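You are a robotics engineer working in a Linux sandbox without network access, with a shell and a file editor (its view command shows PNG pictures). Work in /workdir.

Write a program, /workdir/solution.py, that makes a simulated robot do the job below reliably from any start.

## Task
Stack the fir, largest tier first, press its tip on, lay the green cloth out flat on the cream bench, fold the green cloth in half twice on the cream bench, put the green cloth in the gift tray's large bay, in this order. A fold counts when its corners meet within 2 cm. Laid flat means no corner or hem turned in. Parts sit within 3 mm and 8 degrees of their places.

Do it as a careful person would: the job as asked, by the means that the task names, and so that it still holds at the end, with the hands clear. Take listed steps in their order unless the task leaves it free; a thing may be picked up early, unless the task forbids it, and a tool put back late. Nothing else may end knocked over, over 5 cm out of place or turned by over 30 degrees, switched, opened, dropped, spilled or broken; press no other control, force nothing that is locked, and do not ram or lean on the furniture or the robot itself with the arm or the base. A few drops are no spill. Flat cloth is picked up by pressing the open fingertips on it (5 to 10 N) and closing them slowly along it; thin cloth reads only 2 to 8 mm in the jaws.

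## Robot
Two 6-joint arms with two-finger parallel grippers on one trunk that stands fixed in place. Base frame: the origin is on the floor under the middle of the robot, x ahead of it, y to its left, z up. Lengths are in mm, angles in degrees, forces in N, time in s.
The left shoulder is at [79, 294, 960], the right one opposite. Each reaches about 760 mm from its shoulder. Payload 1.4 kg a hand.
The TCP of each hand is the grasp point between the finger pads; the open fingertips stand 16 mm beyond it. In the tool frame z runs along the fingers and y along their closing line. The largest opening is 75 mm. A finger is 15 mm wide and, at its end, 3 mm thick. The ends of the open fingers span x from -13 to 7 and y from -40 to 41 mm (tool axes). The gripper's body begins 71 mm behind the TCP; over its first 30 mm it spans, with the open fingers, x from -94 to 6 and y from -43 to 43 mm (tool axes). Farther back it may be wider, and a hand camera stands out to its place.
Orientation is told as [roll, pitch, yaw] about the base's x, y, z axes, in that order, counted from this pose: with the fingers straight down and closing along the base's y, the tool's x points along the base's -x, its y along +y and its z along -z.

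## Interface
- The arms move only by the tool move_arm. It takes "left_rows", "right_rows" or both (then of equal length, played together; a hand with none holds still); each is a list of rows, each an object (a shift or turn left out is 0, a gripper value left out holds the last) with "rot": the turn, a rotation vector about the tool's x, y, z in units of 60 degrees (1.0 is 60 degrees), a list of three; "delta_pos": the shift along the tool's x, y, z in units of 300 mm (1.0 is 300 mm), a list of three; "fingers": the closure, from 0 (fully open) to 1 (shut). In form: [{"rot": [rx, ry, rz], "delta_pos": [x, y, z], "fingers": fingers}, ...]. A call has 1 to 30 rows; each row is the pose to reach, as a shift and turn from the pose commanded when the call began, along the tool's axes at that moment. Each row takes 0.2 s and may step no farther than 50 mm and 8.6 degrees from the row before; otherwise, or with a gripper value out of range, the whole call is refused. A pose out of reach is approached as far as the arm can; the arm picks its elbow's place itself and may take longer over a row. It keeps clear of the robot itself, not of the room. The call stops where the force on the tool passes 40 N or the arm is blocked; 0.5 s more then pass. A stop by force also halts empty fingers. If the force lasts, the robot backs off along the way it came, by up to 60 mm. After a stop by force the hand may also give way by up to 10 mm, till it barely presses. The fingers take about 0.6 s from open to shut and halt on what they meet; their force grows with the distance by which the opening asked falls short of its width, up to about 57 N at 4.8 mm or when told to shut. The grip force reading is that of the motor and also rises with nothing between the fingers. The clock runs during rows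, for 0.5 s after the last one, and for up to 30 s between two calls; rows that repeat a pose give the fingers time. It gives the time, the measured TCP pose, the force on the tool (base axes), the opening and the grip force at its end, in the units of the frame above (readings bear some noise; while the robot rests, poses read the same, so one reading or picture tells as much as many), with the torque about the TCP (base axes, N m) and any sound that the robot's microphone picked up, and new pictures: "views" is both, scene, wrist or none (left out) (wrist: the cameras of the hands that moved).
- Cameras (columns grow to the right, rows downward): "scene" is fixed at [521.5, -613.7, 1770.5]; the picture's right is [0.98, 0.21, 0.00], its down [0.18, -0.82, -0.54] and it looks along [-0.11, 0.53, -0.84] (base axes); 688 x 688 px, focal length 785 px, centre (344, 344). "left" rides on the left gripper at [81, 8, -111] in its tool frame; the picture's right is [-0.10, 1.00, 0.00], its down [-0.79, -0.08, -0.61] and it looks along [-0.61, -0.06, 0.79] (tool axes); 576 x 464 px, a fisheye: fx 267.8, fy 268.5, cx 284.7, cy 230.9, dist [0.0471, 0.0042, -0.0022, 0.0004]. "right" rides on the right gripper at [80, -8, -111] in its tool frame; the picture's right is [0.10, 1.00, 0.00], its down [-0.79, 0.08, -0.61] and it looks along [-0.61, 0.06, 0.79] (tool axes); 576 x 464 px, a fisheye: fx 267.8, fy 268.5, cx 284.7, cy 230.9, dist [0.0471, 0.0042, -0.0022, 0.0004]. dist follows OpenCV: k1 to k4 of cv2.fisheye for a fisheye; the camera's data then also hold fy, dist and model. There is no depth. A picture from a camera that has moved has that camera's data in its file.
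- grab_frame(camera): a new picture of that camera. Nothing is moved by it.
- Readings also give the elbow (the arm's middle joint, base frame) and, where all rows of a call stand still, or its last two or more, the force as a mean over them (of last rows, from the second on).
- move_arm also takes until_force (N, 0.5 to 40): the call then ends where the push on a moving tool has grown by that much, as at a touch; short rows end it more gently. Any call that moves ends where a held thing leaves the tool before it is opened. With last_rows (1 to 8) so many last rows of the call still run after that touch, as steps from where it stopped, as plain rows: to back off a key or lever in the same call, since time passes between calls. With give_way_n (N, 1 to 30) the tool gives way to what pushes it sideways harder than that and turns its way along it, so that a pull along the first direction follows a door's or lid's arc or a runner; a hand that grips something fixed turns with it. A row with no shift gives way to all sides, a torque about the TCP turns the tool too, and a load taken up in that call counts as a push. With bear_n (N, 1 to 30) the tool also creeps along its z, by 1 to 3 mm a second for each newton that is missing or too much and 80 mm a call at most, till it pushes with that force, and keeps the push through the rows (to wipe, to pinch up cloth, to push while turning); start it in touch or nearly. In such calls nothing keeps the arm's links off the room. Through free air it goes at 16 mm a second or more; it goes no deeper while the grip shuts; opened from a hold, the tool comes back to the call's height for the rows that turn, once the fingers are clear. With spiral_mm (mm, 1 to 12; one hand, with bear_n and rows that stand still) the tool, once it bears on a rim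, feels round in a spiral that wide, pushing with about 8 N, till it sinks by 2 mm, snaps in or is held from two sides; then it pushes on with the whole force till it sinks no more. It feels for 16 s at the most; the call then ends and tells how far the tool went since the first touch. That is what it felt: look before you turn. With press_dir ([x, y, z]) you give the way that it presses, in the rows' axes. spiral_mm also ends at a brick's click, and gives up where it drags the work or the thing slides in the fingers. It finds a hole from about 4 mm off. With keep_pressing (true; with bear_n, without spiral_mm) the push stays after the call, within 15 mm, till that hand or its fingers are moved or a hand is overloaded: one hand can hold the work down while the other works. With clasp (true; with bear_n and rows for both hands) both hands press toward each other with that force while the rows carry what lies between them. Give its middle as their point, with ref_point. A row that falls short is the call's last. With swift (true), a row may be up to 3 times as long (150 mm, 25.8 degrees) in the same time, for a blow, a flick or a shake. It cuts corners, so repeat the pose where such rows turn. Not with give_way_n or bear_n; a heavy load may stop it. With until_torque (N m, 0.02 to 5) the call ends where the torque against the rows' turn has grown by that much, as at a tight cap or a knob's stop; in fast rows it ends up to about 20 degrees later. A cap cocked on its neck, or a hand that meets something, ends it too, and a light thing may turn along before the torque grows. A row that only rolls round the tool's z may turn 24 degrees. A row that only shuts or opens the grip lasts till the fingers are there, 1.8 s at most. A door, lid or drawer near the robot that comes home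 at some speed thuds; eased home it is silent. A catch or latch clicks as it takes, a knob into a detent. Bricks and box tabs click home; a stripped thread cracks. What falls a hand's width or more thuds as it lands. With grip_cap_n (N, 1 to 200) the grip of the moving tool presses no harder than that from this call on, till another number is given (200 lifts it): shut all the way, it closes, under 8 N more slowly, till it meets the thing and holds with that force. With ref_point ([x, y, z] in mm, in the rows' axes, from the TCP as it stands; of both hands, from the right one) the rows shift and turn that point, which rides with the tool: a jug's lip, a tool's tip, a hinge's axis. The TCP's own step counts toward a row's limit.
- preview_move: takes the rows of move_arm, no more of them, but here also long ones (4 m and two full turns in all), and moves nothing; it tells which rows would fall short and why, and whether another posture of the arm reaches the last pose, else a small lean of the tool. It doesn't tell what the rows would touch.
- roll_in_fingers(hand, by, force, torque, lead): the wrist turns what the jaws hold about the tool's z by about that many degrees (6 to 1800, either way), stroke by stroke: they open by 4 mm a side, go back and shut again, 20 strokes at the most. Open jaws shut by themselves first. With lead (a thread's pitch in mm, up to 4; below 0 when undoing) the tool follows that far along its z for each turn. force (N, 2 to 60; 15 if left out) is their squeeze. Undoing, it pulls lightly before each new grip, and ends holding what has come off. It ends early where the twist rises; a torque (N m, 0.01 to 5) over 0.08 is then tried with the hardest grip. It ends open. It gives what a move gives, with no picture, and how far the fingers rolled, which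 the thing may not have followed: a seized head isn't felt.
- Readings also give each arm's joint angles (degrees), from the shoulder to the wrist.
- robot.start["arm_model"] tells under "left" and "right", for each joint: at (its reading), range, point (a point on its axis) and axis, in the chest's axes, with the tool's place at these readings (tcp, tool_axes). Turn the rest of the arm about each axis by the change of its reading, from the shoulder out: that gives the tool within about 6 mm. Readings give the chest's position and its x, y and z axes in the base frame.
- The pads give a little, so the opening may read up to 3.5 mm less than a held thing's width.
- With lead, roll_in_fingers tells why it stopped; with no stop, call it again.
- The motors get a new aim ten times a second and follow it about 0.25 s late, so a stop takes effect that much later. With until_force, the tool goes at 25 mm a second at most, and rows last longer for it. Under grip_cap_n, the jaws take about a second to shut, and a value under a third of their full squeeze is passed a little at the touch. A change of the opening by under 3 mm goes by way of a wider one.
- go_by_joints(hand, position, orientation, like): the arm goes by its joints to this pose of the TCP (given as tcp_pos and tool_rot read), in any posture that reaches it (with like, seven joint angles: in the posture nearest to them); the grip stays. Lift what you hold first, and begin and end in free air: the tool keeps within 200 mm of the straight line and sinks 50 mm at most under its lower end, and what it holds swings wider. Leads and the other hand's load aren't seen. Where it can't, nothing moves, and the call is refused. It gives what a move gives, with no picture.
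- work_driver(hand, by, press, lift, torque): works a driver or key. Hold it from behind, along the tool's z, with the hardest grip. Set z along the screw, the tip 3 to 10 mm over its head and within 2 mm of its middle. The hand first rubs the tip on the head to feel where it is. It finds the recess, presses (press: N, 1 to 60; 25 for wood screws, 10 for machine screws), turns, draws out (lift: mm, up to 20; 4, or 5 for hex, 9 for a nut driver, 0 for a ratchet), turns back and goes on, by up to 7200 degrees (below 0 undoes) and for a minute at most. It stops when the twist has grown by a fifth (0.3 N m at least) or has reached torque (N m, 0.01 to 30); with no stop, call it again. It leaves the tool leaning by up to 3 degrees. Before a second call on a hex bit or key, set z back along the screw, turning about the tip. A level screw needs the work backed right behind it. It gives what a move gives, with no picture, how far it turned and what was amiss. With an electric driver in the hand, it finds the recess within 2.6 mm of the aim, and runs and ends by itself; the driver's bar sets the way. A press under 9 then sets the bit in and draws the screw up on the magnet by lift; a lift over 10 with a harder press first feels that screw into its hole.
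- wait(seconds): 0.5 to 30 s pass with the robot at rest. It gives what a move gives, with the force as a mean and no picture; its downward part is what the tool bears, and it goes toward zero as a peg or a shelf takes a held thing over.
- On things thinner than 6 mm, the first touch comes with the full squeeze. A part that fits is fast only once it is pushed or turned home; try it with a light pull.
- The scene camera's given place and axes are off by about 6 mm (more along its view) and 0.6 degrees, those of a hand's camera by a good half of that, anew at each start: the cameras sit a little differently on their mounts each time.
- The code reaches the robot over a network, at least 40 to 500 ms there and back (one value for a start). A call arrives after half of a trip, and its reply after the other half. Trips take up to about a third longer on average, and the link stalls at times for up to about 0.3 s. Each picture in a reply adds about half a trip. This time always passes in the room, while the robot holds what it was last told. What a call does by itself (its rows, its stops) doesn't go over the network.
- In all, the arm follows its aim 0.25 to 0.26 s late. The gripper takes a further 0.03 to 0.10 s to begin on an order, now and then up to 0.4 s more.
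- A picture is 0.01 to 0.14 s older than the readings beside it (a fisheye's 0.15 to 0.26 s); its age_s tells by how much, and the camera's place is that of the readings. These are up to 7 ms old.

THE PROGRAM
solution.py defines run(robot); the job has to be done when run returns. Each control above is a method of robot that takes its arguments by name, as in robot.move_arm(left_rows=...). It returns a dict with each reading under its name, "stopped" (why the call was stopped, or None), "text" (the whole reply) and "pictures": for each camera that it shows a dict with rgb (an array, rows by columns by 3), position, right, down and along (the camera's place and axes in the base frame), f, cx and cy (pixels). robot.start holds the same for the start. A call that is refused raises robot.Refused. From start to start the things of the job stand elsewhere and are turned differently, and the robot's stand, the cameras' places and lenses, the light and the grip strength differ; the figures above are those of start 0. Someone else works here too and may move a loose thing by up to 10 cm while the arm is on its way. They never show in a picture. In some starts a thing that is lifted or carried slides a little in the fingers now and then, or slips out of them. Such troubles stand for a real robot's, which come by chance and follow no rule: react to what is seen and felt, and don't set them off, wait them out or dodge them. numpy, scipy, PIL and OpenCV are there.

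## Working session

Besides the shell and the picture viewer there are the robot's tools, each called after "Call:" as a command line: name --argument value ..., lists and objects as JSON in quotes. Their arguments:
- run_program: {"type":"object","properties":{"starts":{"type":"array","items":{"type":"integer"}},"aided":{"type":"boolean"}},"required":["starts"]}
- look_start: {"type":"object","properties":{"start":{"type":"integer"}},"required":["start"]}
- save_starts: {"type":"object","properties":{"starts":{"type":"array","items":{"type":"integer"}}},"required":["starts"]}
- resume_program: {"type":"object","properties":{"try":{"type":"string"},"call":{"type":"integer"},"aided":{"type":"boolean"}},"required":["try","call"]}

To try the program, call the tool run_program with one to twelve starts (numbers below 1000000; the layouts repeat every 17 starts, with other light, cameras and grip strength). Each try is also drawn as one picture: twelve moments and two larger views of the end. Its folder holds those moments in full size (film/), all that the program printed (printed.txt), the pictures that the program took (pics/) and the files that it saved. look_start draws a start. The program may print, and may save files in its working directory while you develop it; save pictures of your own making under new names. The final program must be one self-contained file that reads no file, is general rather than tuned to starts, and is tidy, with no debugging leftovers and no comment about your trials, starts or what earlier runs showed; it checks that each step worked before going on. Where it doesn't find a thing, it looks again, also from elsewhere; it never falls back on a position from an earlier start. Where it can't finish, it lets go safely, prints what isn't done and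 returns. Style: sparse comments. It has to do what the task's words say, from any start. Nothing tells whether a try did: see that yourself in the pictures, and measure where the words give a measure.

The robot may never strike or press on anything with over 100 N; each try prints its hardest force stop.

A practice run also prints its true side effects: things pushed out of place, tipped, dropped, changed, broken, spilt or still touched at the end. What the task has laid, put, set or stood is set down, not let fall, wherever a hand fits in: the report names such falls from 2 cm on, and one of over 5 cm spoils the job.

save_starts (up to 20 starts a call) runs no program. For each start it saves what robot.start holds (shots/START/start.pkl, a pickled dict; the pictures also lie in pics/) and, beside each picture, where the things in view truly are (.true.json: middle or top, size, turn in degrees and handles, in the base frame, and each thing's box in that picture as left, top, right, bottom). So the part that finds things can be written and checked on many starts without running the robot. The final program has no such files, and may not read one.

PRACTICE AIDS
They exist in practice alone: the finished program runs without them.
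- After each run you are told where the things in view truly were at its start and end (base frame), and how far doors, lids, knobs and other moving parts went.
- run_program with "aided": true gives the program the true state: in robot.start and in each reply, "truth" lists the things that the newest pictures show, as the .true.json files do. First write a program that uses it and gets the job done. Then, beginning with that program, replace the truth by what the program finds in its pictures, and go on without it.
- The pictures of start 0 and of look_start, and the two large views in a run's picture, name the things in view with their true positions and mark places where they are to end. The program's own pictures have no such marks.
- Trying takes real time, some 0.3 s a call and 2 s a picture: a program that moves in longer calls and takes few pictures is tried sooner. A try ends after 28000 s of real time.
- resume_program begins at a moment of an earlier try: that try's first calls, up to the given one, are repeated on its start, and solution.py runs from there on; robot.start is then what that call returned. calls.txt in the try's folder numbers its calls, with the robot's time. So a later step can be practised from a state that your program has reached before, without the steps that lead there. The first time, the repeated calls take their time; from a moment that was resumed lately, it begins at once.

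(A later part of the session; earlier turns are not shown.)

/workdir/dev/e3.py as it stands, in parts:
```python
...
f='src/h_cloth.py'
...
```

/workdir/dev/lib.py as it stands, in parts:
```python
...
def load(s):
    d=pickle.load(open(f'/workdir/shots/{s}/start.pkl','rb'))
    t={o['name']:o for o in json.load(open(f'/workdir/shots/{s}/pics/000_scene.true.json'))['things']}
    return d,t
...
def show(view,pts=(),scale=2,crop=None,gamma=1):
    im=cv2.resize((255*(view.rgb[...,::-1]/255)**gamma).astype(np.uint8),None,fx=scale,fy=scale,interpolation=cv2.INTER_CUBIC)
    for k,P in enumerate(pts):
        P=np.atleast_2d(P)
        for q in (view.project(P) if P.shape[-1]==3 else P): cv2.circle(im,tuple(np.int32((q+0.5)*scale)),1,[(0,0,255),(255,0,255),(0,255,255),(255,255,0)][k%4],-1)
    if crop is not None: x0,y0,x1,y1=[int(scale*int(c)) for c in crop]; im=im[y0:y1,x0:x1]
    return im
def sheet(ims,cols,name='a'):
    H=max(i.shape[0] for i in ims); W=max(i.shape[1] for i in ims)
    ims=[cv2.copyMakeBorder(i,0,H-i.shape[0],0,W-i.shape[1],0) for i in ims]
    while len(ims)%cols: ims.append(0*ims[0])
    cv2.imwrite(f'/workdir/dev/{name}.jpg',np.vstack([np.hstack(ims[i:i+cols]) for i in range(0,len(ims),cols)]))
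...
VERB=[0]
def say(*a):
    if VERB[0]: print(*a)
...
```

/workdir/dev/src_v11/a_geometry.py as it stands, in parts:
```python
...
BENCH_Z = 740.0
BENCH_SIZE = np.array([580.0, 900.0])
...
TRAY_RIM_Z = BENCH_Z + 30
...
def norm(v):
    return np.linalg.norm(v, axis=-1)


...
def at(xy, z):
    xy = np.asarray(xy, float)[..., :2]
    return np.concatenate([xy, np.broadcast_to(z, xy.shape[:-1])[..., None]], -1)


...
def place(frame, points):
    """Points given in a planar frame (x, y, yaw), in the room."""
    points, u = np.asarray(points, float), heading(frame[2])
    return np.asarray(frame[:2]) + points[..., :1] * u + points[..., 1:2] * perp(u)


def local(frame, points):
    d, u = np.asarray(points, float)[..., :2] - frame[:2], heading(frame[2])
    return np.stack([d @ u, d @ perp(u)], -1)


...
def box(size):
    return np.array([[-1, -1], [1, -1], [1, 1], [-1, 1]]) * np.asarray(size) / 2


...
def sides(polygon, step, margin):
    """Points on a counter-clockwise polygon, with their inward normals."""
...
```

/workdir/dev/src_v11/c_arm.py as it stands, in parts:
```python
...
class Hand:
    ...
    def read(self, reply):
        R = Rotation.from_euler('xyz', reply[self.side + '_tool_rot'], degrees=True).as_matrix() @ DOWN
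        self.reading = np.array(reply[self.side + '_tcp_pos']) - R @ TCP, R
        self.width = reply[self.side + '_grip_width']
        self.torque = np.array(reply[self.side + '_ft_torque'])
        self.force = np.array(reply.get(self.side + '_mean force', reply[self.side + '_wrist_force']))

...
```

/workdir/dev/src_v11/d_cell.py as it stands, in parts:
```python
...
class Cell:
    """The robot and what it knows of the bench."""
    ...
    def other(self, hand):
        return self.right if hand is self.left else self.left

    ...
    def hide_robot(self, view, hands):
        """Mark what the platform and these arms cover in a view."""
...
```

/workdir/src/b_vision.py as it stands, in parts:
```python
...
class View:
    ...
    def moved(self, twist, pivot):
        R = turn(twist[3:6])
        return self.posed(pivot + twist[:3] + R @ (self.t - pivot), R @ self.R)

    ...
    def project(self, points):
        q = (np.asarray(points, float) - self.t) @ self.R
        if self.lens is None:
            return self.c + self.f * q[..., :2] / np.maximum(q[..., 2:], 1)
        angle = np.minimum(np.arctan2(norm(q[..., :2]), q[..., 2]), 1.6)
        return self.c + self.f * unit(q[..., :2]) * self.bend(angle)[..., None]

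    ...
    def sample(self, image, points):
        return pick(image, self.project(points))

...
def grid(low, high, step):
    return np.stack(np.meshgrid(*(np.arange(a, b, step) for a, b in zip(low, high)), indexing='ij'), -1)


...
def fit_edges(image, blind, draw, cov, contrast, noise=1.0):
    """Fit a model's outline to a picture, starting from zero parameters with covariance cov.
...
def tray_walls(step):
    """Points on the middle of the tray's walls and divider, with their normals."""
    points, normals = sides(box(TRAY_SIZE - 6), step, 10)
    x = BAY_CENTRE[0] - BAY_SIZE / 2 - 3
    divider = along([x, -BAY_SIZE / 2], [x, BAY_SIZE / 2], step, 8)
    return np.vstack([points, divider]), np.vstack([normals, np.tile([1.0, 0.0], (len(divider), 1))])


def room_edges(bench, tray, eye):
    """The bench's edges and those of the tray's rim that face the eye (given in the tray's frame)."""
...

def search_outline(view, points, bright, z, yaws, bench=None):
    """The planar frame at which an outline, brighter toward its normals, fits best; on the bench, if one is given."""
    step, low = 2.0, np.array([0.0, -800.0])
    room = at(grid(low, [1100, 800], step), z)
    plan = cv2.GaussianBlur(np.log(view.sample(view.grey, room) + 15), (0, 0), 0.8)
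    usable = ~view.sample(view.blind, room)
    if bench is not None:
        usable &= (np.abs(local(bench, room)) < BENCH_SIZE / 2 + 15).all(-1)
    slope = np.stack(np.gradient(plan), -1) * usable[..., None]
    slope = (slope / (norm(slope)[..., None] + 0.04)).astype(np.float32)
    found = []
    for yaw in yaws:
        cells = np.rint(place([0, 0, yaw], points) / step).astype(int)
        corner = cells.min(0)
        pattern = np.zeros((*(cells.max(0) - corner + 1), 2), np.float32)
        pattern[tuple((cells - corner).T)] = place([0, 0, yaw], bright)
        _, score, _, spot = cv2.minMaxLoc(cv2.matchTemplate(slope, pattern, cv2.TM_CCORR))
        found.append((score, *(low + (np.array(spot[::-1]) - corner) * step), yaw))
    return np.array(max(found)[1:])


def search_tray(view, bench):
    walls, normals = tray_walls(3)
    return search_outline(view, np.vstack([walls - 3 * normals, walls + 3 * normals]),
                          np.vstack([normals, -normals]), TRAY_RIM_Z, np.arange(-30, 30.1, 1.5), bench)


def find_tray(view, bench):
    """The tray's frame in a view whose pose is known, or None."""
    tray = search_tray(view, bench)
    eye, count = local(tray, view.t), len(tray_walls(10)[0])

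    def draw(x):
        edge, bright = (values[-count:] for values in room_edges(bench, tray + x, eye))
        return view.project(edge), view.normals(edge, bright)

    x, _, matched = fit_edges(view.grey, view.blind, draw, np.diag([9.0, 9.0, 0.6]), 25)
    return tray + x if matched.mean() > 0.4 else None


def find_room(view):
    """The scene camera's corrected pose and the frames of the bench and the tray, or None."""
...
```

```bash
cd /workdir; cat src/d_cell.py; cat dev/lib.py
```

```text
# ------------------------------------------------------- moving and looking

class Cell:
    """The robot and what it knows of the bench."""

    def __init__(self, robot):
        self.robot = robot
        self.left, self.right = Hand('left', robot.start), Hand('right', robot.start)
        self.hands = self.left, self.right
        self.camera = View(robot.start['pictures']['scene'])
        self.bench = self.tray = self.post = None
        self.parts = {}
        self.heard = ''

    def other(self, hand):
        return self.right if hand is self.left else self.left

    def drive(self, tracks, **options):
        """Play rows of (position, rotation, gap), given as read. Tells whether they ran to the end."""
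        views = options.pop('views', None)
        # A picture is older than its readings, so the arms rest before it.
        count = max(len(track) for track in tracks.values()) + 2 * bool(views)
        for first in range(0, count, 30):
            rows = {}
            for hand, track in tracks.items():
                p0, R0 = hand.aim
                track = (track + track[-1:] * count)[first:min(first + 30, count)]
                rows[hand.side + '_rows'] = [
                    {'delta_pos': (R0.T @ (p + R @ TCP - p0 - R0 @ TCP) / 300).tolist(),
                     'rot': (turn_of(R0.T @ R) / 60).tolist(),
                     'fingers': float(np.clip(1 - gap / 75, 0, 1))} for p, R, gap in track]
                hand.aim, hand.gap = track[-1][:2], track[-1][2]
            if views and first + 30 >= count:
                options['views'] = views
            self.reply = self.robot.move_arm(**rows, **options)
            self.heard += self.reply.get('heard', '')
            cut = bool(self.reply['stopped']) or 'out of reach' in self.reply['text']
            for hand in self.hands:
                hand.read(self.reply)
                if hand in tracks and cut:
                    hand.aim, hand.adrift = hand.reading, True
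            for hand in tracks: trace(self, hand, count, options)  #dev
            if cut:
                return False
        return True

    def follow(self, ways, step=30.0, swing=7.0, rest=0, **options):
        """Move hands together through true poses (position, rotation[, gap]) on straight lines."""
        knots = {}
        for hand, way in ways.items():
            knots[hand] = [(*hand.aim, hand.gap)]
            for p, R, *gap in way:
                knots[hand].append((*hand.as_read(p, R), gap[0] if gap else knots[hand][-1][2]))
        tracks = {hand: [] for hand in ways}
        for legs in zip(*(zip(k, k[1:]) for k in knots.values())):
            rows = max(max(norm(b[0] - a[0]) / step, norm(turn_of(a[1].T @ b[1])) / swing) for a, b in legs)
            for track, (a, b) in zip(tracks.values(), legs):
                for t in np.linspace(0, 1, max(1, int(np.ceil(rows - 0.1))) + 1)[1:]:
                    track.append((a[0] + t * (b[0] - a[0]), a[1] @ turn(t * turn_of(a[1].T @ b[1])),
                                  a[2] + t * (b[2] - a[2])))
        return self.drive({hand: track + track[-1:] * rest for hand, track in tracks.items()}, **options)

    def glide(self, hand, *pose, **options):
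        return self.follow({hand: [pose]}, **options)

    def grip(self, hand, gap, **options):
        return self.drive({hand: [(*hand.aim, gap)] * 2}, **options)

    def clearance(self, hand, p, R, gap, without=None, alone=False):
        """The room that an arm has at a pose, the bench's top aside."""
        links, balls = link_balls(hand.side, p, R), hand_balls(p, R, gap)
        if hand.load:
            balls = np.vstack([balls, [[*at(p[:2] + hand.load * heading(a), p[2]), 2] for a in range(0, 360, 45)]])
        # The robot guards its own body by the pose that it reads.
        read = np.column_stack([p - hand.bias[:3] + (balls[:, :3] - p) @ turn(hand.bias[3:]), balls[:, 3]])
        gaps = [block_gap(balls, PLATFORM) - 5, block_gap(read, PLATFORM) - 12, ball_gap(balls, links[:8])]
        balls = np.vstack([balls, links[4:]])
        if not alone:
            gaps.append(ball_gap(balls, arm_balls(self.other(hand).side, *self.other(hand).reading, 75)))
        if self.bench is not None:
            gaps.append(BENCH_SIZE[0] / 2 - (local(self.bench, balls)[:, 0] + balls[:, 3]).max())
            gaps.append(tray_gap(balls, self.tray))
        pillars = [(centre, part.radius, BENCH_Z + part.height) for part, centre in self.parts.items()]
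        if self.post is not None:
            pillars += [(self.post, *size) for size in FIR_ENVELOPE]
        return min(gaps + [pillar_gap(balls, *pillar) for pillar in pillars if pillar[0] is not without])

    def route(self, hand, p, R, gap):
        """Read poses on a way by the joints, arching as high and wide as it must."""
        start, goal = solve_arm(hand.side, *hand.aim), solve_arm(hand.side, *hand.as_read(p, R))
        t, rng = np.linspace(0, 1, 61)[:, None], np.random.default_rng(0)
        ramp = np.clip(np.minimum(t, 1 - t) * 4, 0, 1)
        rise = np.array([0, -1, 0, 1, 0, 0])
        detours = [(arch * rise, arch * rise) for arch in (0, 6, 12, 20, 30, 42)]
        detours += list(rng.uniform(5, 35, (70, 2, 1)) * rise + rng.normal(0, [12, 5, 18, 8, 15, 20], (70, 2, 6)))
        best = None
        for rank, (first, last) in enumerate(detours):
            s = np.clip((t - 0.17) / 0.66, 0, 1) if rank else t
            qs = start + s * (goal - start) + ramp * (first + s * (last - first))
            qs[1:-1] = np.clip(qs[1:-1], *(JOINT_RANGE + [-2, 2]).T)
            poses = [pose_arm(hand.side, q)[2] for q in qs]
            room = np.array([min(self.clearance(hand, *pose, max(gap, hand.width)),
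                                 lowest(hand_balls(*pose, 75)) - BENCH_Z - 15) for pose in poses[::2]])
            ends = np.minimum(np.where(t[::2, 0] < 0.5, room[0], room[-1]) - 3, 25)
            lack = min((room - ends - ramp[::2, 0] * (25 - ends)).min(), 0)
            if best is None or lack > best[0] + 1:
                best = lack, poses
            if best[0] >= -1 - 0.05 * rank:
                break
        if best[0] < -2: say('   route lack', round(best[0], 1))  #dev
        return best[1]

    def travel(self, hand, p, R, gap=None, step=42.0, again=True, **options):
        """Go through free air to a true pose."""
        gap = hand.gap if gap is None else gap
        if hand.adrift:
            self.restate_aim(hand)
        poses = [hand.aim] + self.route(hand, p, R, gap)[1:]
        joints = np.abs(np.diff([solve_arm(hand.side, *pose) for pose in poses], axis=0)).max(1)
        cost = np.cumsum([0] + [max(norm(b[0] - a[0]) / step, norm(turn_of(a[1].T @ b[1])) / 8, q / 10, 1e-6)
                                for a, b, q in zip(poses, poses[1:], joints)])
        track = []
        for mark in np.interp(np.linspace(0, cost[-1], int(cost[-1]) + 2)[1:], cost, np.arange(len(cost))):
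            i = min(int(mark), len(poses) - 2)
            (pa, Ra), (pb, Rb), t = poses[i], poses[i + 1], mark - i
            track.append((pa + t * (pb - pa), Ra @ turn(t * turn_of(Ra.T @ Rb)), gap))
        return (self.drive({hand: track + track[-1:]}, **options)
                or again and not hand.load and self.travel(hand, p, R, gap, step / 2, False, **options))

    def restate_aim(self, hand):
        """Rows count from the last commanded pose, which is known only roughly after a move was cut short."""
        q = np.clip(solve_arm(hand.side, *hand.aim), *JOINT_RANGE.T)
        p, R = pose_arm(hand.side, q)[2]
        try:
            self.reply = self.robot.go_by_joints(
                hand=hand.side, position=(p + R @ TCP).tolist(),
                orientation=Rotation.from_matrix(R @ DOWN).as_euler('xyz', degrees=True).tolist())
        except self.robot.Refused:
            say('   RESTATE refused')  #dev
            return
        hand.read(self.reply)
        hand.adrift = bool(self.reply['stopped'])
        hand.aim = hand.reading if hand.adrift else (p, R)
        say('   RESTATE'); trace(self, hand, 0, {})  #dev

    def hide_robot(self, view, hands):
        """Mark what the platform and these arms cover in a view."""
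        view = view.posed(view.t, view.R)
        shape = view.blind.shape
        rays = view.rays(grid([1.5, 1.5], shape, 4)[..., ::-1])
        hidden = screened(view.t, view.t + rays, np.vstack([hand.balls for hand in hands]))
        frame, size, low, high = PLATFORM
        ends = [(at(frame[:2] + k * (size / 2 + 6), z) - view.t) / (rays + 1e-9) for k, z in ((-1, low), (1, high))]
        hidden |= np.maximum(np.minimum(*ends).max(-1), 0) < np.maximum(*ends).min(-1)
        view.blind = view.blind | (cv2.resize(np.uint8(hidden), shape[::-1], interpolation=cv2.INTER_NEAREST) > 0)
        return view

    def picture(self, camera):
        """The picture that came with the last move, else a new one."""
        picture = self.reply['pictures'].pop(camera, None)
        return picture or self.robot.grab_frame(camera=camera)['pictures'][camera]

    def glance(self, hand):
        """The hand's view, placed by the edges of bench and tray; view.hand is the hand's true pose."""
        view, (p, R) = hand.eye(self.picture(hand.side)), hand.reading
        twist, cov = hand.error(p, R)
        view.blind = self.hide_robot(view.moved(twist, p), [self.other(hand)]).blind
        points, inward = room_edges(self.bench, self.tray, local(self.tray, view.t))
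        blind = view.blind | view.gripper | (cv2.dilate(np.uint8(view.green > 0.15), np.ones((7, 7))) > 0)

        def draw(x):
            trial = view.moved(twist + x, p)
            return trial.project(points), trial.normals(points, inward)

        for doubt in (0, 1):
            cov = cov + doubt * np.diag(np.square([10, 10, 10, 1.5, 1.5, 1.5]))
            x, info, matched = fit_edges(view.grey, blind, draw, cov, 25, noise=1.5)
            shown = (~pick(blind, draw(x)[0])).sum()
            found = matched.sum() >= max(15 + 25 * doubt, (0.55 + 0.2 * doubt) * shown)
            if found:
                break
        say('   glance' + '?' * doubt, hand.side, matched.sum(), '/', shown, 'twist', twist, 'x', x, 'sd', np.sqrt(np.diag(cov))[:3], np.sqrt(np.diag(np.linalg.inv(np.linalg.inv(cov) + info)))[:3])  #dev
        if not found:
            x = np.zeros(6)
        else:
            own = np.linalg.inv(info + 1e-4 * np.eye(6))
            hand.learn(twist + x + own @ np.linalg.solve(cov, x), own, afresh=doubt)
        view = view.moved(twist + x, p)
        view.hand = p + (twist + x)[:3], turn((twist + x)[3:]) @ R
        return view

    def stand_aside(self, hand, points):
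        """Take an arm out of the scene camera's view of some points."""
        def hidden(balls):
            return screened(self.camera.t, points, balls).mean()

        outward, here = np.sign(SHOULDER[hand.side][1]), hand.pose[0]
        options = []
        for swing in (-25, 0, 25, 50, 75):
            for radius, z, lean in ((215, 985.0, 8), (300, 985.0, 8), (330, 1150.0, 40)):
                p = at(SHOULDER[hand.side][:2] + radius * heading(outward * swing), z)
                R = attitude(outward * swing, lean)
                options.append((hidden(arm_balls(hand.side, p, R, 75)) + 1e-6 * norm(p - here) - 1e-5 * min(swing, 0), p, R))
        least, p, R = min(options, key=lambda option: option[0])
        if hidden(hand.balls) > least:
            self.travel(hand, p, R)

    def make_way(self, hand):
        """Draw an arm back over its own side."""
        outward = np.sign(SHOULDER[hand.side][1])
        p = hand.pose[0]
        if outward * p[1] < 270 or p[2] < 950:
            self.travel(hand, at(SHOULDER[hand.side][:2] + 215 * heading(outward * 25), 985.0), attitude(outward * 25, 8))

    def overlook(self, points):
        """The scene camera's view, with the arms clear of some points."""
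        for hand in self.hands:
            self.stand_aside(hand, points)
        self.reply = {'pictures': {}}
        view = View(self.picture('scene')).posed(self.camera.t, self.camera.R)
        return self.hide_robot(view, self.hands)

    def peer(self, spot):
        """The nearer hand's view straight down at a spot."""
        hand = self.left if spot[1] > 0 else self.right
        self.warm_up(hand)
        self.make_way(self.other(hand))
        radial = bearing(spot[:2] - SHOULDER[hand.side][:2])
        for short, twist in itertools.product((0, 60, -60, 130, 200, 300, 400), (0, 50, -50, 95, -95)):
            R = attitude(radial + twist, bearing([320, short * heading(twist)[0]]) - 16)
            p = at(spot[:2] - short * heading(radial), BENCH_Z + 320) - R @ [100, 0, -127]
            if slack(hand.side, *hand.roughly(p, R)) > 5 and self.clearance(hand, p, R, 75) > 20:
                self.travel(hand, p, R, 75, views='wrist')
                break
        view = self.glance(hand)
        view.blind = view.blind | view.gripper
        return view

    def bench_points(self):
        return at(place(self.bench, grid(-BENCH_SIZE / 2 + 20, BENCH_SIZE / 2, 45).reshape(-1, 2)), BENCH_Z)

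    def on_bench(self, points, margin=0.0):
        return (np.abs(local(self.bench, points)) < BENCH_SIZE / 2 - margin).all(-1)

    def learn_room(self):
        """Find bench and tray, then let both hands find themselves over them."""
        for far in (800, 500, 650):
            room = find_room(self.overlook(at(grid([200, -500], [far, 500], 50).reshape(-1, 2), BENCH_Z)))
            if room:
                break
        else:
            raise Failed('the bench and the tray were not found')
        self.camera, self.bench, self.tray = room
        say('room', self.bench, self.tray)  #dev

    def note_tray(self, view):
        """Follow the tray, and the fir in it, if the scene camera shows that it has been moved."""
        tray = find_tray(view, self.bench)
        say('   tray', None if tray is None else tray - self.tray)  #dev
        if tray is not None and norm((tray - self.tray) * [1, 1, 3]) > 4:
            self.post = None if self.post is None else place(tray, local(self.tray, self.post))
            self.tray = tray

    def warm_up(self, hand):
        """First fixes of a hand's true pose, from high above."""
        outward = np.sign(SHOULDER[hand.side][1])
        for x, y, z, yaw in ((410, 200, 980, 0), (380, 140, 900, -35), (410, 260, 940, 25), (370, 120, 980, -20)):
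            if len(hand.fixes) >= 2:
                return
            self.make_way(self.other(hand))
            self.travel(hand, np.array([x, outward * y, z + 30.0 * (outward < 0)]), attitude(outward * yaw, 14), 75, views='wrist')
            self.glance(hand)
        if not hand.fixes:
            raise Failed(f'the {hand.side} camera does not see the bench')

    def press(self, poses, force):
        """Lower hands onto what lies at their poses and bear on it. Returns the poses that do so."""
        self.follow({hand: [(p + 7 * UP, R)] for hand, (p, R) in poses.items()}, step=14, rest=2)
        free = {hand: 0.6 * hand.force[2] for hand in poses}
        aims = {hand: (p + (p - hand.pose[0]) * [0.6, 0.6, 0], R) for hand, (p, R) in poses.items()}
        for _ in range(6):
            self.follow({hand: [hand.pushing(*aims[hand], force)] for hand in poses}, step=5, rest=2)
            lack = {hand: 0.4 * (aims[hand][0][2] - hand.pose[0][2]) + 0.35 * (force + free[hand] - hand.force[2])
                    for hand in poses}
            if all(abs(depth) < 0.5 + 0.06 * force for depth in lack.values()):
                break
            aims = {hand: (p - lack[hand] * UP, R) for hand, (p, R) in aims.items()}
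        return aims


import glob,pickle,json,sys,time
for _f in sorted(glob.glob('/workdir/src/[a-y]_*.py')): exec(compile(open(_f).read(),_f,'exec'))
np.set_printoptions(precision=1, suppress=True, linewidth=200)
def load(s):
    d=pickle.load(open(f'/workdir/shots/{s}/start.pkl','rb'))
    t={o['name']:o for o in json.load(open(f'/workdir/shots/{s}/pics/000_scene.true.json'))['things']}
    return d,t
def rundir(n): n=str(n).split(':'); return glob.glob(f'/workdir/runs/{int(n[0]):03d}_*'+(f'start{n[1]}' if n[1:] else ''))[0]
def loadlog(n): return pickle.load(open(rundir(n)+'/log.pkl','rb'))
def show(view,pts=(),scale=2,crop=None,gamma=1):
    im=cv2.resize((255*(view.rgb[...,::-1]/255)**gamma).astype(np.uint8),None,fx=scale,fy=scale,interpolation=cv2.INTER_CUBIC)
    for k,P in enumerate(pts):
        P=np.atleast_2d(P)
        for q in (view.project(P) if P.shape[-1]==3 else P): cv2.circle(im,tuple(np.int32((q+0.5)*scale)),1,[(0,0,255),(255,0,255),(0,255,255),(255,255,0)][k%4],-1)
    if crop is not None: x0,y0,x1,y1=[int(scale*int(c)) for c in crop]; im=im[y0:y1,x0:x1]
    return im
def sheet(ims,cols,name='a'):
    H=max(i.shape[0] for i in ims); W=max(i.shape[1] for i in ims)
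    ims=[cv2.copyMakeBorder(i,0,H-i.shape[0],0,W-i.shape[1],0) for i in ims]
    while len(ims)%cols: ims.append(0*ims[0])
    cv2.imwrite(f'/workdir/dev/{name}.jpg',np.vstack([np.hstack(ims[i:i+cols]) for i in range(0,len(ims),cols)]))
def trueview(s,pic=None):
    d,t=load(s); v=View(pic or d['pictures']['scene']); b=np.array([*t['cream bench']['top'][:2],0]); g=np.array([*t['gift tray']['centre'][:2],0])
    P,B=room_edges(b,g,local(g,v.t))
    def draw(x): w=v.moved(x,v.t); return w.project(P),w.normals(P,B)
    x,_,m=fit_edges(v.grey,v.blind,draw,np.diag(np.square([10,10,10,.5,.5,.5])),25)
    return v.moved(x,v.t)
VERB=[0]
def say(*a):
    if VERB[0]: print(*a)
def stash(*a,**k): pass
def step(*a): say(*a)
def trace(*a): pass
def loadstash(n): return pickle.load(open(rundir(n)+'/stash.pkl','rb'))
def stview(log,st,cam=None):
    pics=log[st['call']][2]['pictures']; cam=cam or ('scene' if st.get('hand') is None else min((c for c in pics if c!='scene'),key=lambda c:norm(np.array(pics[c]['position'])-st['t'])))
    v=View(pics[cam]).posed(st['t'],st['R']); v.hand=st.get('hand'); v.blind=np.unpackbits(st['blind'])[:v.blind.size].reshape(v.blind.shape)>0
    return v
```

```bash
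cd /workdir/dev; cat > t21.py <<'E'
from lib import *
ims=[]
for s in map(int,sys.argv[1:]):
    d,t=load(s)
    class Rb: start=d
    cell=Cell(Rb); v=cell.hide_robot(cell.camera,cell.hands)
    points, inward = sides(box(BENCH_SIZE), 4, 10)
    bench = search_outline(v, np.vstack([points + k * inward for k in range(-8, 9, 2)]),np.tile(inward, (9, 1)), BENCH_Z, np.arange(-10, 10.1, 1.0))
    tray=search_tray(v,bench)
    r=find_room(v)
    print(s,bench,t['cream bench']['top'],tray,t['gift tray']['centre'], None if r is None else r[1:], v.t)
    ims.append(show(v,[room_edges(bench,tray,local(tray,v.t))[0]]+([r[0].project(room_edges(r[1],r[2],local(tray,v.t))[0])] if r else []),scale=1))
sheet(ims,3)
E
python3 t21.py 70 2004 2006
```

```text
70 [540. -34.   0.] [557.0, -45.0, 740.0] [ 384. -324.    0.] [482.0, -340.0, 755.0] (array([554.7, -36.5,  -0.2]), array([ 379.4, -328.9,   -0.2])) [ 533.8  728.1 1594.6]
2004 [550. 108.   0.] [557.0, 55.0, 740.0] [ 478. -234.    0.] [482.0, -240.0, 755.0] (array([552.4, 107.9,   0.2]), array([ 478.5, -241.3,    0.2])) [ 188.6 -761.4 1473.6]
2006 [512. 122.   0.] [507.0, 55.0, 740.0] [ 434. -224.    0.] [432.0, -240.0, 755.0] (array([507.8, 121.5,  -0. ]), array([ 431.7, -231. ,   -0. ])) [ 188.  -826.9 1458.1]
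```

View /workdir/dev/a.jpg

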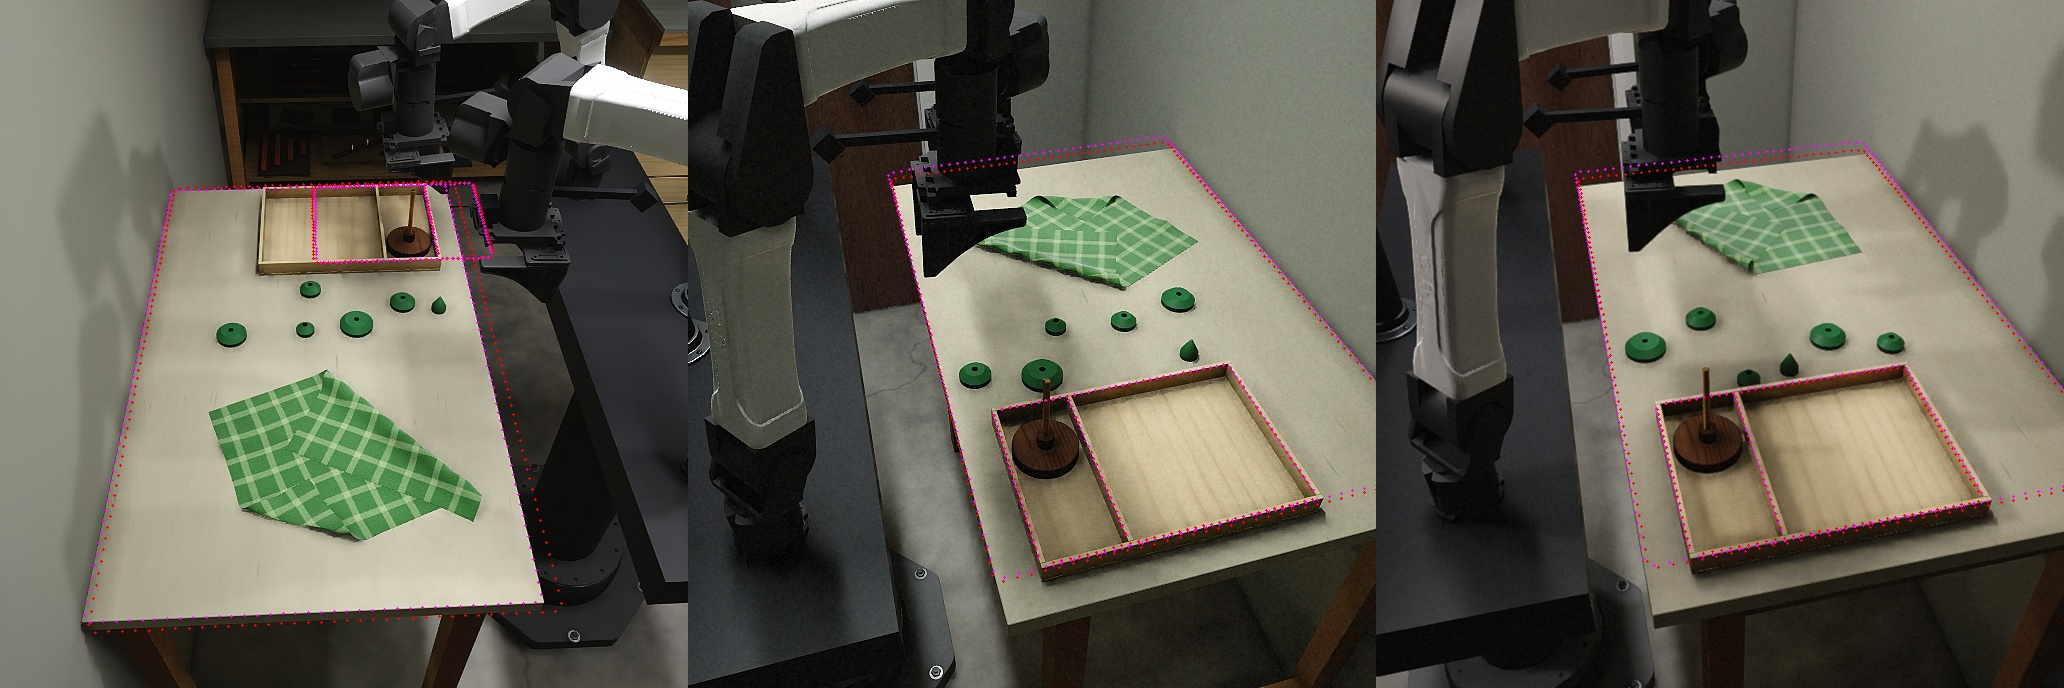

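```bash
cd /workdir/dev; cat ed.py; cat > e.py <<'E'
from ed import *
import re
p='/workdir/src/b_vision.py'; s=open(p).read()
i=s.index('def search_outline')
s=s[:i]+'''def search_outline(view, points, bright, z, yaws, bench=None):
    """The planar frames at which an outline, brighter toward its normals, fits best; on the bench, if given."""
    step, low = 2.0, np.array([0.0, -800.0])
    room = at(grid(low, [1100, 800], step), z)
    plan = cv2.GaussianBlur(np.log(view.sample(view.grey, room) + 15), (0, 0), 0.8)
    usable = ~view.sample(view.blind, room)
    if bench is not None:
        usable &= (np.abs(local(bench, room)) < BENCH_SIZE / 2 + 60).all(-1)
    slope = np.stack(np.gradient(plan), -1) * usable[..., None]
    slope = (slope / (norm(slope)[..., None] + 0.04)).astype(np.float32)
    found, frames = [], []
    for yaw in yaws:
        cells = np.rint(place([0, 0, yaw], points) / step).astype(int)
        corner = cells.min(0)
        pattern = np.zeros((*(cells.max(0) - corner + 1), 2), np.float32)
        pattern[tuple((cells - corner).T)] = place([0, 0, yaw], bright)
        scores = cv2.matchTemplate(slope, pattern, cv2.TM_CCORR)
        for _ in range(4):
            _, score, _, spot = cv2.minMaxLoc(scores)
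            found.append((score, *(low + (np.array(spot[::-1]) - corner) * step), yaw))
            cv2.circle(scores, spot, 12, 0, -1)
    for _, *frame in sorted(found, reverse=True):
        if all(norm(other[:2] - frame[:2]) > 24 for other in frames):
            frames.append(np.array(frame))
    return frames[:4]


def search_tray(view, bench):
    walls, normals = tray_walls(3)
    return search_outline(view, np.vstack([walls - 3 * normals, walls + 3 * normals]),
                          np.vstack([normals, -normals]), TRAY_RIM_Z, np.arange(-30, 30.1, 1.5), bench)


def find_tray(view, bench):
    """The tray's frame in a view whose pose is known, or None."""
    def fit(tray):
        def draw(x):
            edge, bright = (values[-count:] for values in room_edges(bench, tray + x, local(tray, view.t)))
            return view.project(edge), view.normals(edge, bright)

        x, _, matched = fit_edges(view.grey, view.blind, draw, np.diag([9.0, 9.0, 0.6]), 25)
        return matched.mean(), tray + x

    count = len(tray_walls(10)[0])
    merit, tray = max(map(fit, search_tray(view, bench)), key=lambda option: option[0])
    return tray if merit > 0.4 else None


def fit_room(view, bench, tray):
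    """From rough frames of bench and tray: the matched shares of their edges, the corrected view and the frames."""
    eye, count = local(tray, view.t), len(tray_walls(10)[0])

    def draw(x):
        trial = view.moved(x, view.t)
        edge, bright = room_edges(bench + x[6:9], tray + x[9:], eye)
        return trial.project(edge), trial.normals(edge, bright)

    def middles(x):
        return view.moved(x, view.t).project([at(bench + x[6:9], BENCH_Z), at(tray + x[9:], TRAY_RIM_Z)]).ravel()

    cov = np.diag(np.square([7, 7, 7, 0.5, 0.5, 0.5, 12, 12, 0.6, 12, 12, 0.8]))
    cov[:3, :3] += 15 ** 2 * np.outer(view.R[:, 2], view.R[:, 2])
    # The searches have already put both middles on the right pixels.
    J = np.array([middles(e) - middles(0 * e) for e in np.eye(12)]).T / np.array([[5], [5], [1.5], [1.5]])
    x, _, matched = fit_edges(view.grey, view.blind, draw, np.linalg.inv(np.linalg.inv(cov) + J.T @ J), 25)
    return matched[:-count].mean(), matched[-count:].mean(), view.moved(x, view.t), bench + x[6:9], tray + x[9:]


def find_room(view):
    """The scene camera's corrected pose and the frames of the bench and the tray, or None."""
    points, inward = sides(box(BENCH_SIZE), 4, 10)
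    benches = search_outline(view, np.vstack([points + k * inward for k in range(-8, 9, 2)]),
                             np.tile(inward, (9, 1)), BENCH_Z, np.arange(-10, 10.1, 1.0))
    fits = [fit_room(view, bench, tray) for tray in search_tray(view, benches[0]) for bench in benches]
    say('   room fits', [(round(f[0], 2), round(f[1], 2)) for f in fits])  #dev
    best = max(fits, key=lambda fit: fit[0] + fit[1])
    return best[2:] if min(best[:2]) > 0.4 else None


'''
open(p,'w').write(s)
E
python3 e.py; cat > t21.py <<'E'
from lib import *
VERB[0]=1
ims=[]
for s in map(int,sys.argv[1:]):
    d,t=load(s)
    class Rb: start=d
    cell=Cell(Rb); v=cell.hide_robot(cell.camera,cell.hands)
    t0=time.time();r=find_room(v)
    print(s,t['cream bench']['top'],t['gift tray']['centre'], None if r is None else r[1:], time.time()-t0)
    ims.append(show(v,([r[0].project(room_edges(r[1],r[2],local(r[2],v.t))[0])] if r else []),scale=1))
sheet(ims,3)
E
python3 t21.py 70 2004 2006 0 4 10 | sed 's/np.float64//g'
```

```text
def path(f): return '/workdir/'+f if '/' in f else f'/workdir/src/{f}.py'
def sub(f,a,b):
    f=path(f); s=open(f).read(); assert s.count(a)==1,(f,a[:60],s.count(a)); open(f,'w').write(s.replace(a,b))
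def between(f,a,b,new):
    f=path(f); s=open(f).read(); assert s.count(a)==1,(f,a,s.count(a)); i=s.index(a); j=s.index(b,i) if b else len(s); open(f,'w').write(s[:i]+new+s[j:])
   room fits [((0.97), (0.57)), ((0.97), (0.57)), ((0.36), (0.56)), ((0.54), (0.57)), ((0.96), (1.0)), ((0.97), (1.0)), ((0.35), (1.0)), ((0.54), (1.0)), ((0.97), (0.32)), ((0.97), (0.32)), ((0.36), (0.32)), ((0.54), (0.32)), ((0.97), (0.25)), ((0.97), (0.24)), ((0.35), (0.23)), ((0.54), (0.25))]
70 [557.0, -45.0, 740.0] [482.0, -340.0, 755.0] (array([561. , -36.9,  -0. ]), array([ 486.5, -330.3,   -0.1])) 5.451682090759277
   room fits [((0.64), (0.99)), ((0.79), (0.99)), ((0.52), (0.99)), ((0.51), (0.99)), ((0.64), (0.46)), ((0.79), (0.46)), ((0.52), (0.46)), ((0.51), (0.46)), ((0.64), (0.6)), ((0.79), (0.6)), ((0.52), (0.6)), ((0.51), (0.6)), ((0.64), (0.52)), ((0.79), (0.52)), ((0.52), (0.52)), ((0.51), (0.52))]
2004 [557.0, 55.0, 740.0] [482.0, -240.0, 755.0] (array([552.5,  53.6,   0.2]), array([ 478.5, -241.8,    0.2])) 4.515900135040283
   room fits [((0.64), (1.0)), ((0.8), (1.0)), ((0.53), (1.0)), ((0.49), (1.0)), ((0.64), (0.53)), ((0.8), (0.53)), ((0.52), (0.53)), ((0.49), (0.53)), ((0.64), (0.48)), ((0.8), (0.47)), ((0.53), (0.48)), ((0.49), (0.48)), ((0.64), (0.53)), ((0.8), (0.53)), ((0.64), (0.53)), ((0.49), (0.53))]
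2006 [507.0, 55.0, 740.0] [432.0, -240.0, 755.0] (array([507.6,  63.3,  -0. ]), array([ 431.7, -231.9,   -0. ])) 4.90535831451416
   room fits [((0.81), (0.87)), ((0.63), (0.87)), ((0.53), (0.87)), ((0.53), (0.87)), ((0.81), (0.52)), ((0.62), (0.52)), ((0.53), (0.52)), ((0.53), (0.52)), ((0.81), (0.54)), ((0.63), (0.54)), ((0.53), (0.54)), ((0.53), (0.54)), ((0.81), (0.45)), ((0.62), (0.45)), ((0.53), (0.45)), ((0.81), (0.45))]
0 [507.0, 55.0, 740.0] [432.0, -240.0, 755.0] (array([502.2,  51.5,   0.3]), array([ 429.2, -244.1,    0.3])) 4.753633260726929
   room fits [((0.8), (0.56)), ((0.32), (0.56)), ((0.8), (0.56)), ((0.46), (0.56)), ((0.8), (0.42)), ((0.32), (0.42)), ((0.8), (0.42)), ((0.46), (0.42)), ((0.8), (0.22)), ((0.32), (0.22)), ((0.8), (0.22)), ((0.45), (0.23)), ((0.8), (0.32)), ((0.32), (0.32)), ((0.8), (0.31)), ((0.46), (0.32))]
4 [457.0, -45.0, 740.0] [382.0, -340.0, 755.0] (array([444.2, -36.5,  -0.8]), array([ 366.7, -330.4,   -0.7])) 4.4476704597473145
   room fits [((0.81), (0.48)), ((0.54), (0.48)), ((0.41), (0.48)), ((0.81), (0.48)), ((0.81), (0.32)), ((0.54), (0.32)), ((0.41), (0.32)), ((0.31), (0.32)), ((0.81), (0.28)), ((0.54), (0.29)), ((0.41), (0.35)), ((0.31), (0.36)), ((0.81), (0.41)), ((0.54), (0.41)), ((0.41), (0.41)), ((0.81), (0.41))]
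10 [457.0, 55.0, 740.0] [382.0, -240.0, 755.0] (array([451.4,  66.9,   0.3]), array([ 380.4, -229.6,    0.5])) 3.6831552982330322
```

Call:
save_starts --starts '[2020,2021,2022,2023,2024,2025,2026,2027,2028,2029,2030,2031,2032,2033,2034,2035,2036,2037,2038,2039]'

```text
shots/2020: start.pkl, pics/000_scene.true.json, pics/000_right.true.json, pics/000_left.true.json
shots/2021: start.pkl, pics/000_scene.true.json, pics/000_right.true.json, pics/000_left.true.json
shots/2022: start.pkl, pics/000_scene.true.json, pics/000_right.true.json, pics/000_left.true.json
shots/2023: start.pkl, pics/000_scene.true.json, pics/000_right.true.json, pics/000_left.true.json
shots/2024: start.pkl, pics/000_scene.true.json, pics/000_right.true.json, pics/000_left.true.json
shots/2025: start.pkl, pics/000_scene.true.json, pics/000_right.true.json, pics/000_left.true.json
shots/2026: start.pkl, pics/000_scene.true.json, pics/000_right.true.json, pics/000_left.true.json
shots/2027: start.pkl, pics/000_scene.true.json, pics/000_right.true.json, pics/000_left.true.json
shots/2028: start.pkl, pics/000_scene.true.json, pics/000_right.true.json, pics/000_left.true.json
shots/2029: start.pkl, pics/000_scene.true.json, pics/000_right.true.json, pics/000_left.true.json
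shots/2030: start.pkl, pics/000_scene.true.json, pics/000_right.true.json, pics/000_left.true.json
shots/2031: start.pkl, pics/000_scene.true.json, pics/000_right.true.json, pics/000_left.true.json
shots/2032: start.pkl, pics/000_scene.true.json, pics/000_right.true.json, pics/000_left.true.json
shots/2033: start.pkl, pics/000_scene.true.json, pics/000_right.true.json, pics/000_left.true.json
shots/2034: start.pkl, pics/000_scene.true.json, pics/000_right.true.json, pics/000_left.true.json
shots/2035: start.pkl, pics/000_scene.true.json, pics/000_right.true.json, pics/000_left.true.json
shots/2036: start.pkl, pics/000_scene.true.json, pics/000_right.true.json, pics/000_left.true.json
shots/2037: start.pkl, pics/000_scene.true.json, pics/000_right.true.json, pics/000_left.true.json
shots/2038: start.pkl, pics/000_scene.true.json, pics/000_right.true.json, pics/000_left.true.json
shots/2039: start.pkl, pics/000_scene.true.json, pics/000_right.true.json, pics/000_left.true.json
```

Call:
save_starts --starts '[2040,2041,2042,2043,2044,2045,2046,2047,2048,2049,2050,2051,2052,2053,2054,2055,2056,2057,2058,2059]'

```text
shots/2040: start.pkl, pics/000_scene.true.json, pics/000_right.true.json, pics/000_left.true.json
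shots/2041: start.pkl, pics/000_scene.true.json, pics/000_right.true.json, pics/000_left.true.json
shots/2042: start.pkl, pics/000_scene.true.json, pics/000_right.true.json, pics/000_left.true.json
shots/2043: start.pkl, pics/000_scene.true.json, pics/000_right.true.json, pics/000_left.true.json
shots/2044: start.pkl, pics/000_scene.true.json, pics/000_right.true.json, pics/000_left.true.json
shots/2045: start.pkl, pics/000_scene.true.json, pics/000_right.true.json, pics/000_left.true.json
shots/2046: start.pkl, pics/000_scene.true.json, pics/000_right.true.json, pics/000_left.true.json
shots/2047: start.pkl, pics/000_scene.true.json, pics/000_right.true.json, pics/000_left.true.json
shots/2048: start.pkl, pics/000_scene.true.json, pics/000_right.true.json, pics/000_left.true.json
shots/2049: start.pkl, pics/000_scene.true.json, pics/000_right.true.json, pics/000_left.true.json
shots/2050: start.pkl, pics/000_scene.true.json, pics/000_right.true.json, pics/000_left.true.json
shots/2051: start.pkl, pics/000_scene.true.json, pics/000_right.true.json, pics/000_left.true.json
shots/2052: start.pkl, pics/000_scene.true.json, pics/000_right.true.json, pics/000_left.true.json
shots/2053: start.pkl, pics/000_scene.true.json, pics/000_right.true.json, pics/000_left.true.json
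shots/2054: start.pkl, pics/000_scene.true.json, pics/000_right.true.json, pics/000_left.true.json
shots/2055: start.pkl, pics/000_scene.true.json, pics/000_right.true.json, pics/000_left.true.json
shots/2056: start.pkl, pics/000_scene.true.json, pics/000_right.true.json, pics/000_left.true.json
shots/2057: start.pkl, pics/000_scene.true.json, pics/000_right.true.json, pics/000_left.true.json
shots/2058: start.pkl, pics/000_scene.true.json, pics/000_right.true.json, pics/000_left.true.json
shots/2059: start.pkl, pics/000_scene.true.json, pics/000_right.true.json, pics/000_left.true.json
```

Call:
save_starts --starts '[2060,2061,2062,2063,2064,2065,2066,2067,2068,2069,2070,2071,2072,2073,2074,2075,2076,2077,2078,2079]'

```text
shots/2060: start.pkl, pics/000_scene.true.json, pics/000_right.true.json, pics/000_left.true.json
shots/2061: start.pkl, pics/000_scene.true.json, pics/000_right.true.json, pics/000_left.true.json
shots/2062: start.pkl, pics/000_scene.true.json, pics/000_right.true.json, pics/000_left.true.json
shots/2063: start.pkl, pics/000_scene.true.json, pics/000_right.true.json, pics/000_left.true.json
shots/2064: start.pkl, pics/000_scene.true.json, pics/000_right.true.json, pics/000_left.true.json
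shots/2065: start.pkl, pics/000_scene.true.json, pics/000_right.true.json, pics/000_left.true.json
shots/2066: start.pkl, pics/000_scene.true.json, pics/000_right.true.json, pics/000_left.true.json
shots/2067: start.pkl, pics/000_scene.true.json, pics/000_right.true.json, pics/000_left.true.json
shots/2068: start.pkl, pics/000_scene.true.json, pics/000_right.true.json, pics/000_left.true.json
shots/2069: start.pkl, pics/000_scene.true.json, pics/000_right.true.json, pics/000_left.true.json
shots/2070: start.pkl, pics/000_scene.true.json, pics/000_right.true.json, pics/000_left.true.json
shots/2071: start.pkl, pics/000_scene.true.json, pics/000_right.true.json, pics/000_left.true.json
shots/2072: start.pkl, pics/000_scene.true.json, pics/000_right.true.json, pics/000_left.true.json
shots/2073: start.pkl, pics/000_scene.true.json, pics/000_right.true.json, pics/000_left.true.json
shots/2074: start.pkl, pics/000_scene.true.json, pics/000_right.true.json, pics/000_left.true.json
shots/2075: start.pkl, pics/000_scene.true.json, pics/000_right.true.json, pics/000_left.true.json
shots/2076: start.pkl, pics/000_scene.true.json, pics/000_right.true.json, pics/000_left.true.json
shots/2077: start.pkl, pics/000_scene.true.json, pics/000_right.true.json, pics/000_left.true.json
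shots/2078: start.pkl, pics/000_scene.true.json, pics/000_right.true.json, pics/000_left.true.json
shots/2079: start.pkl, pics/000_scene.true.json, pics/000_right.true.json, pics/000_left.true.json
```

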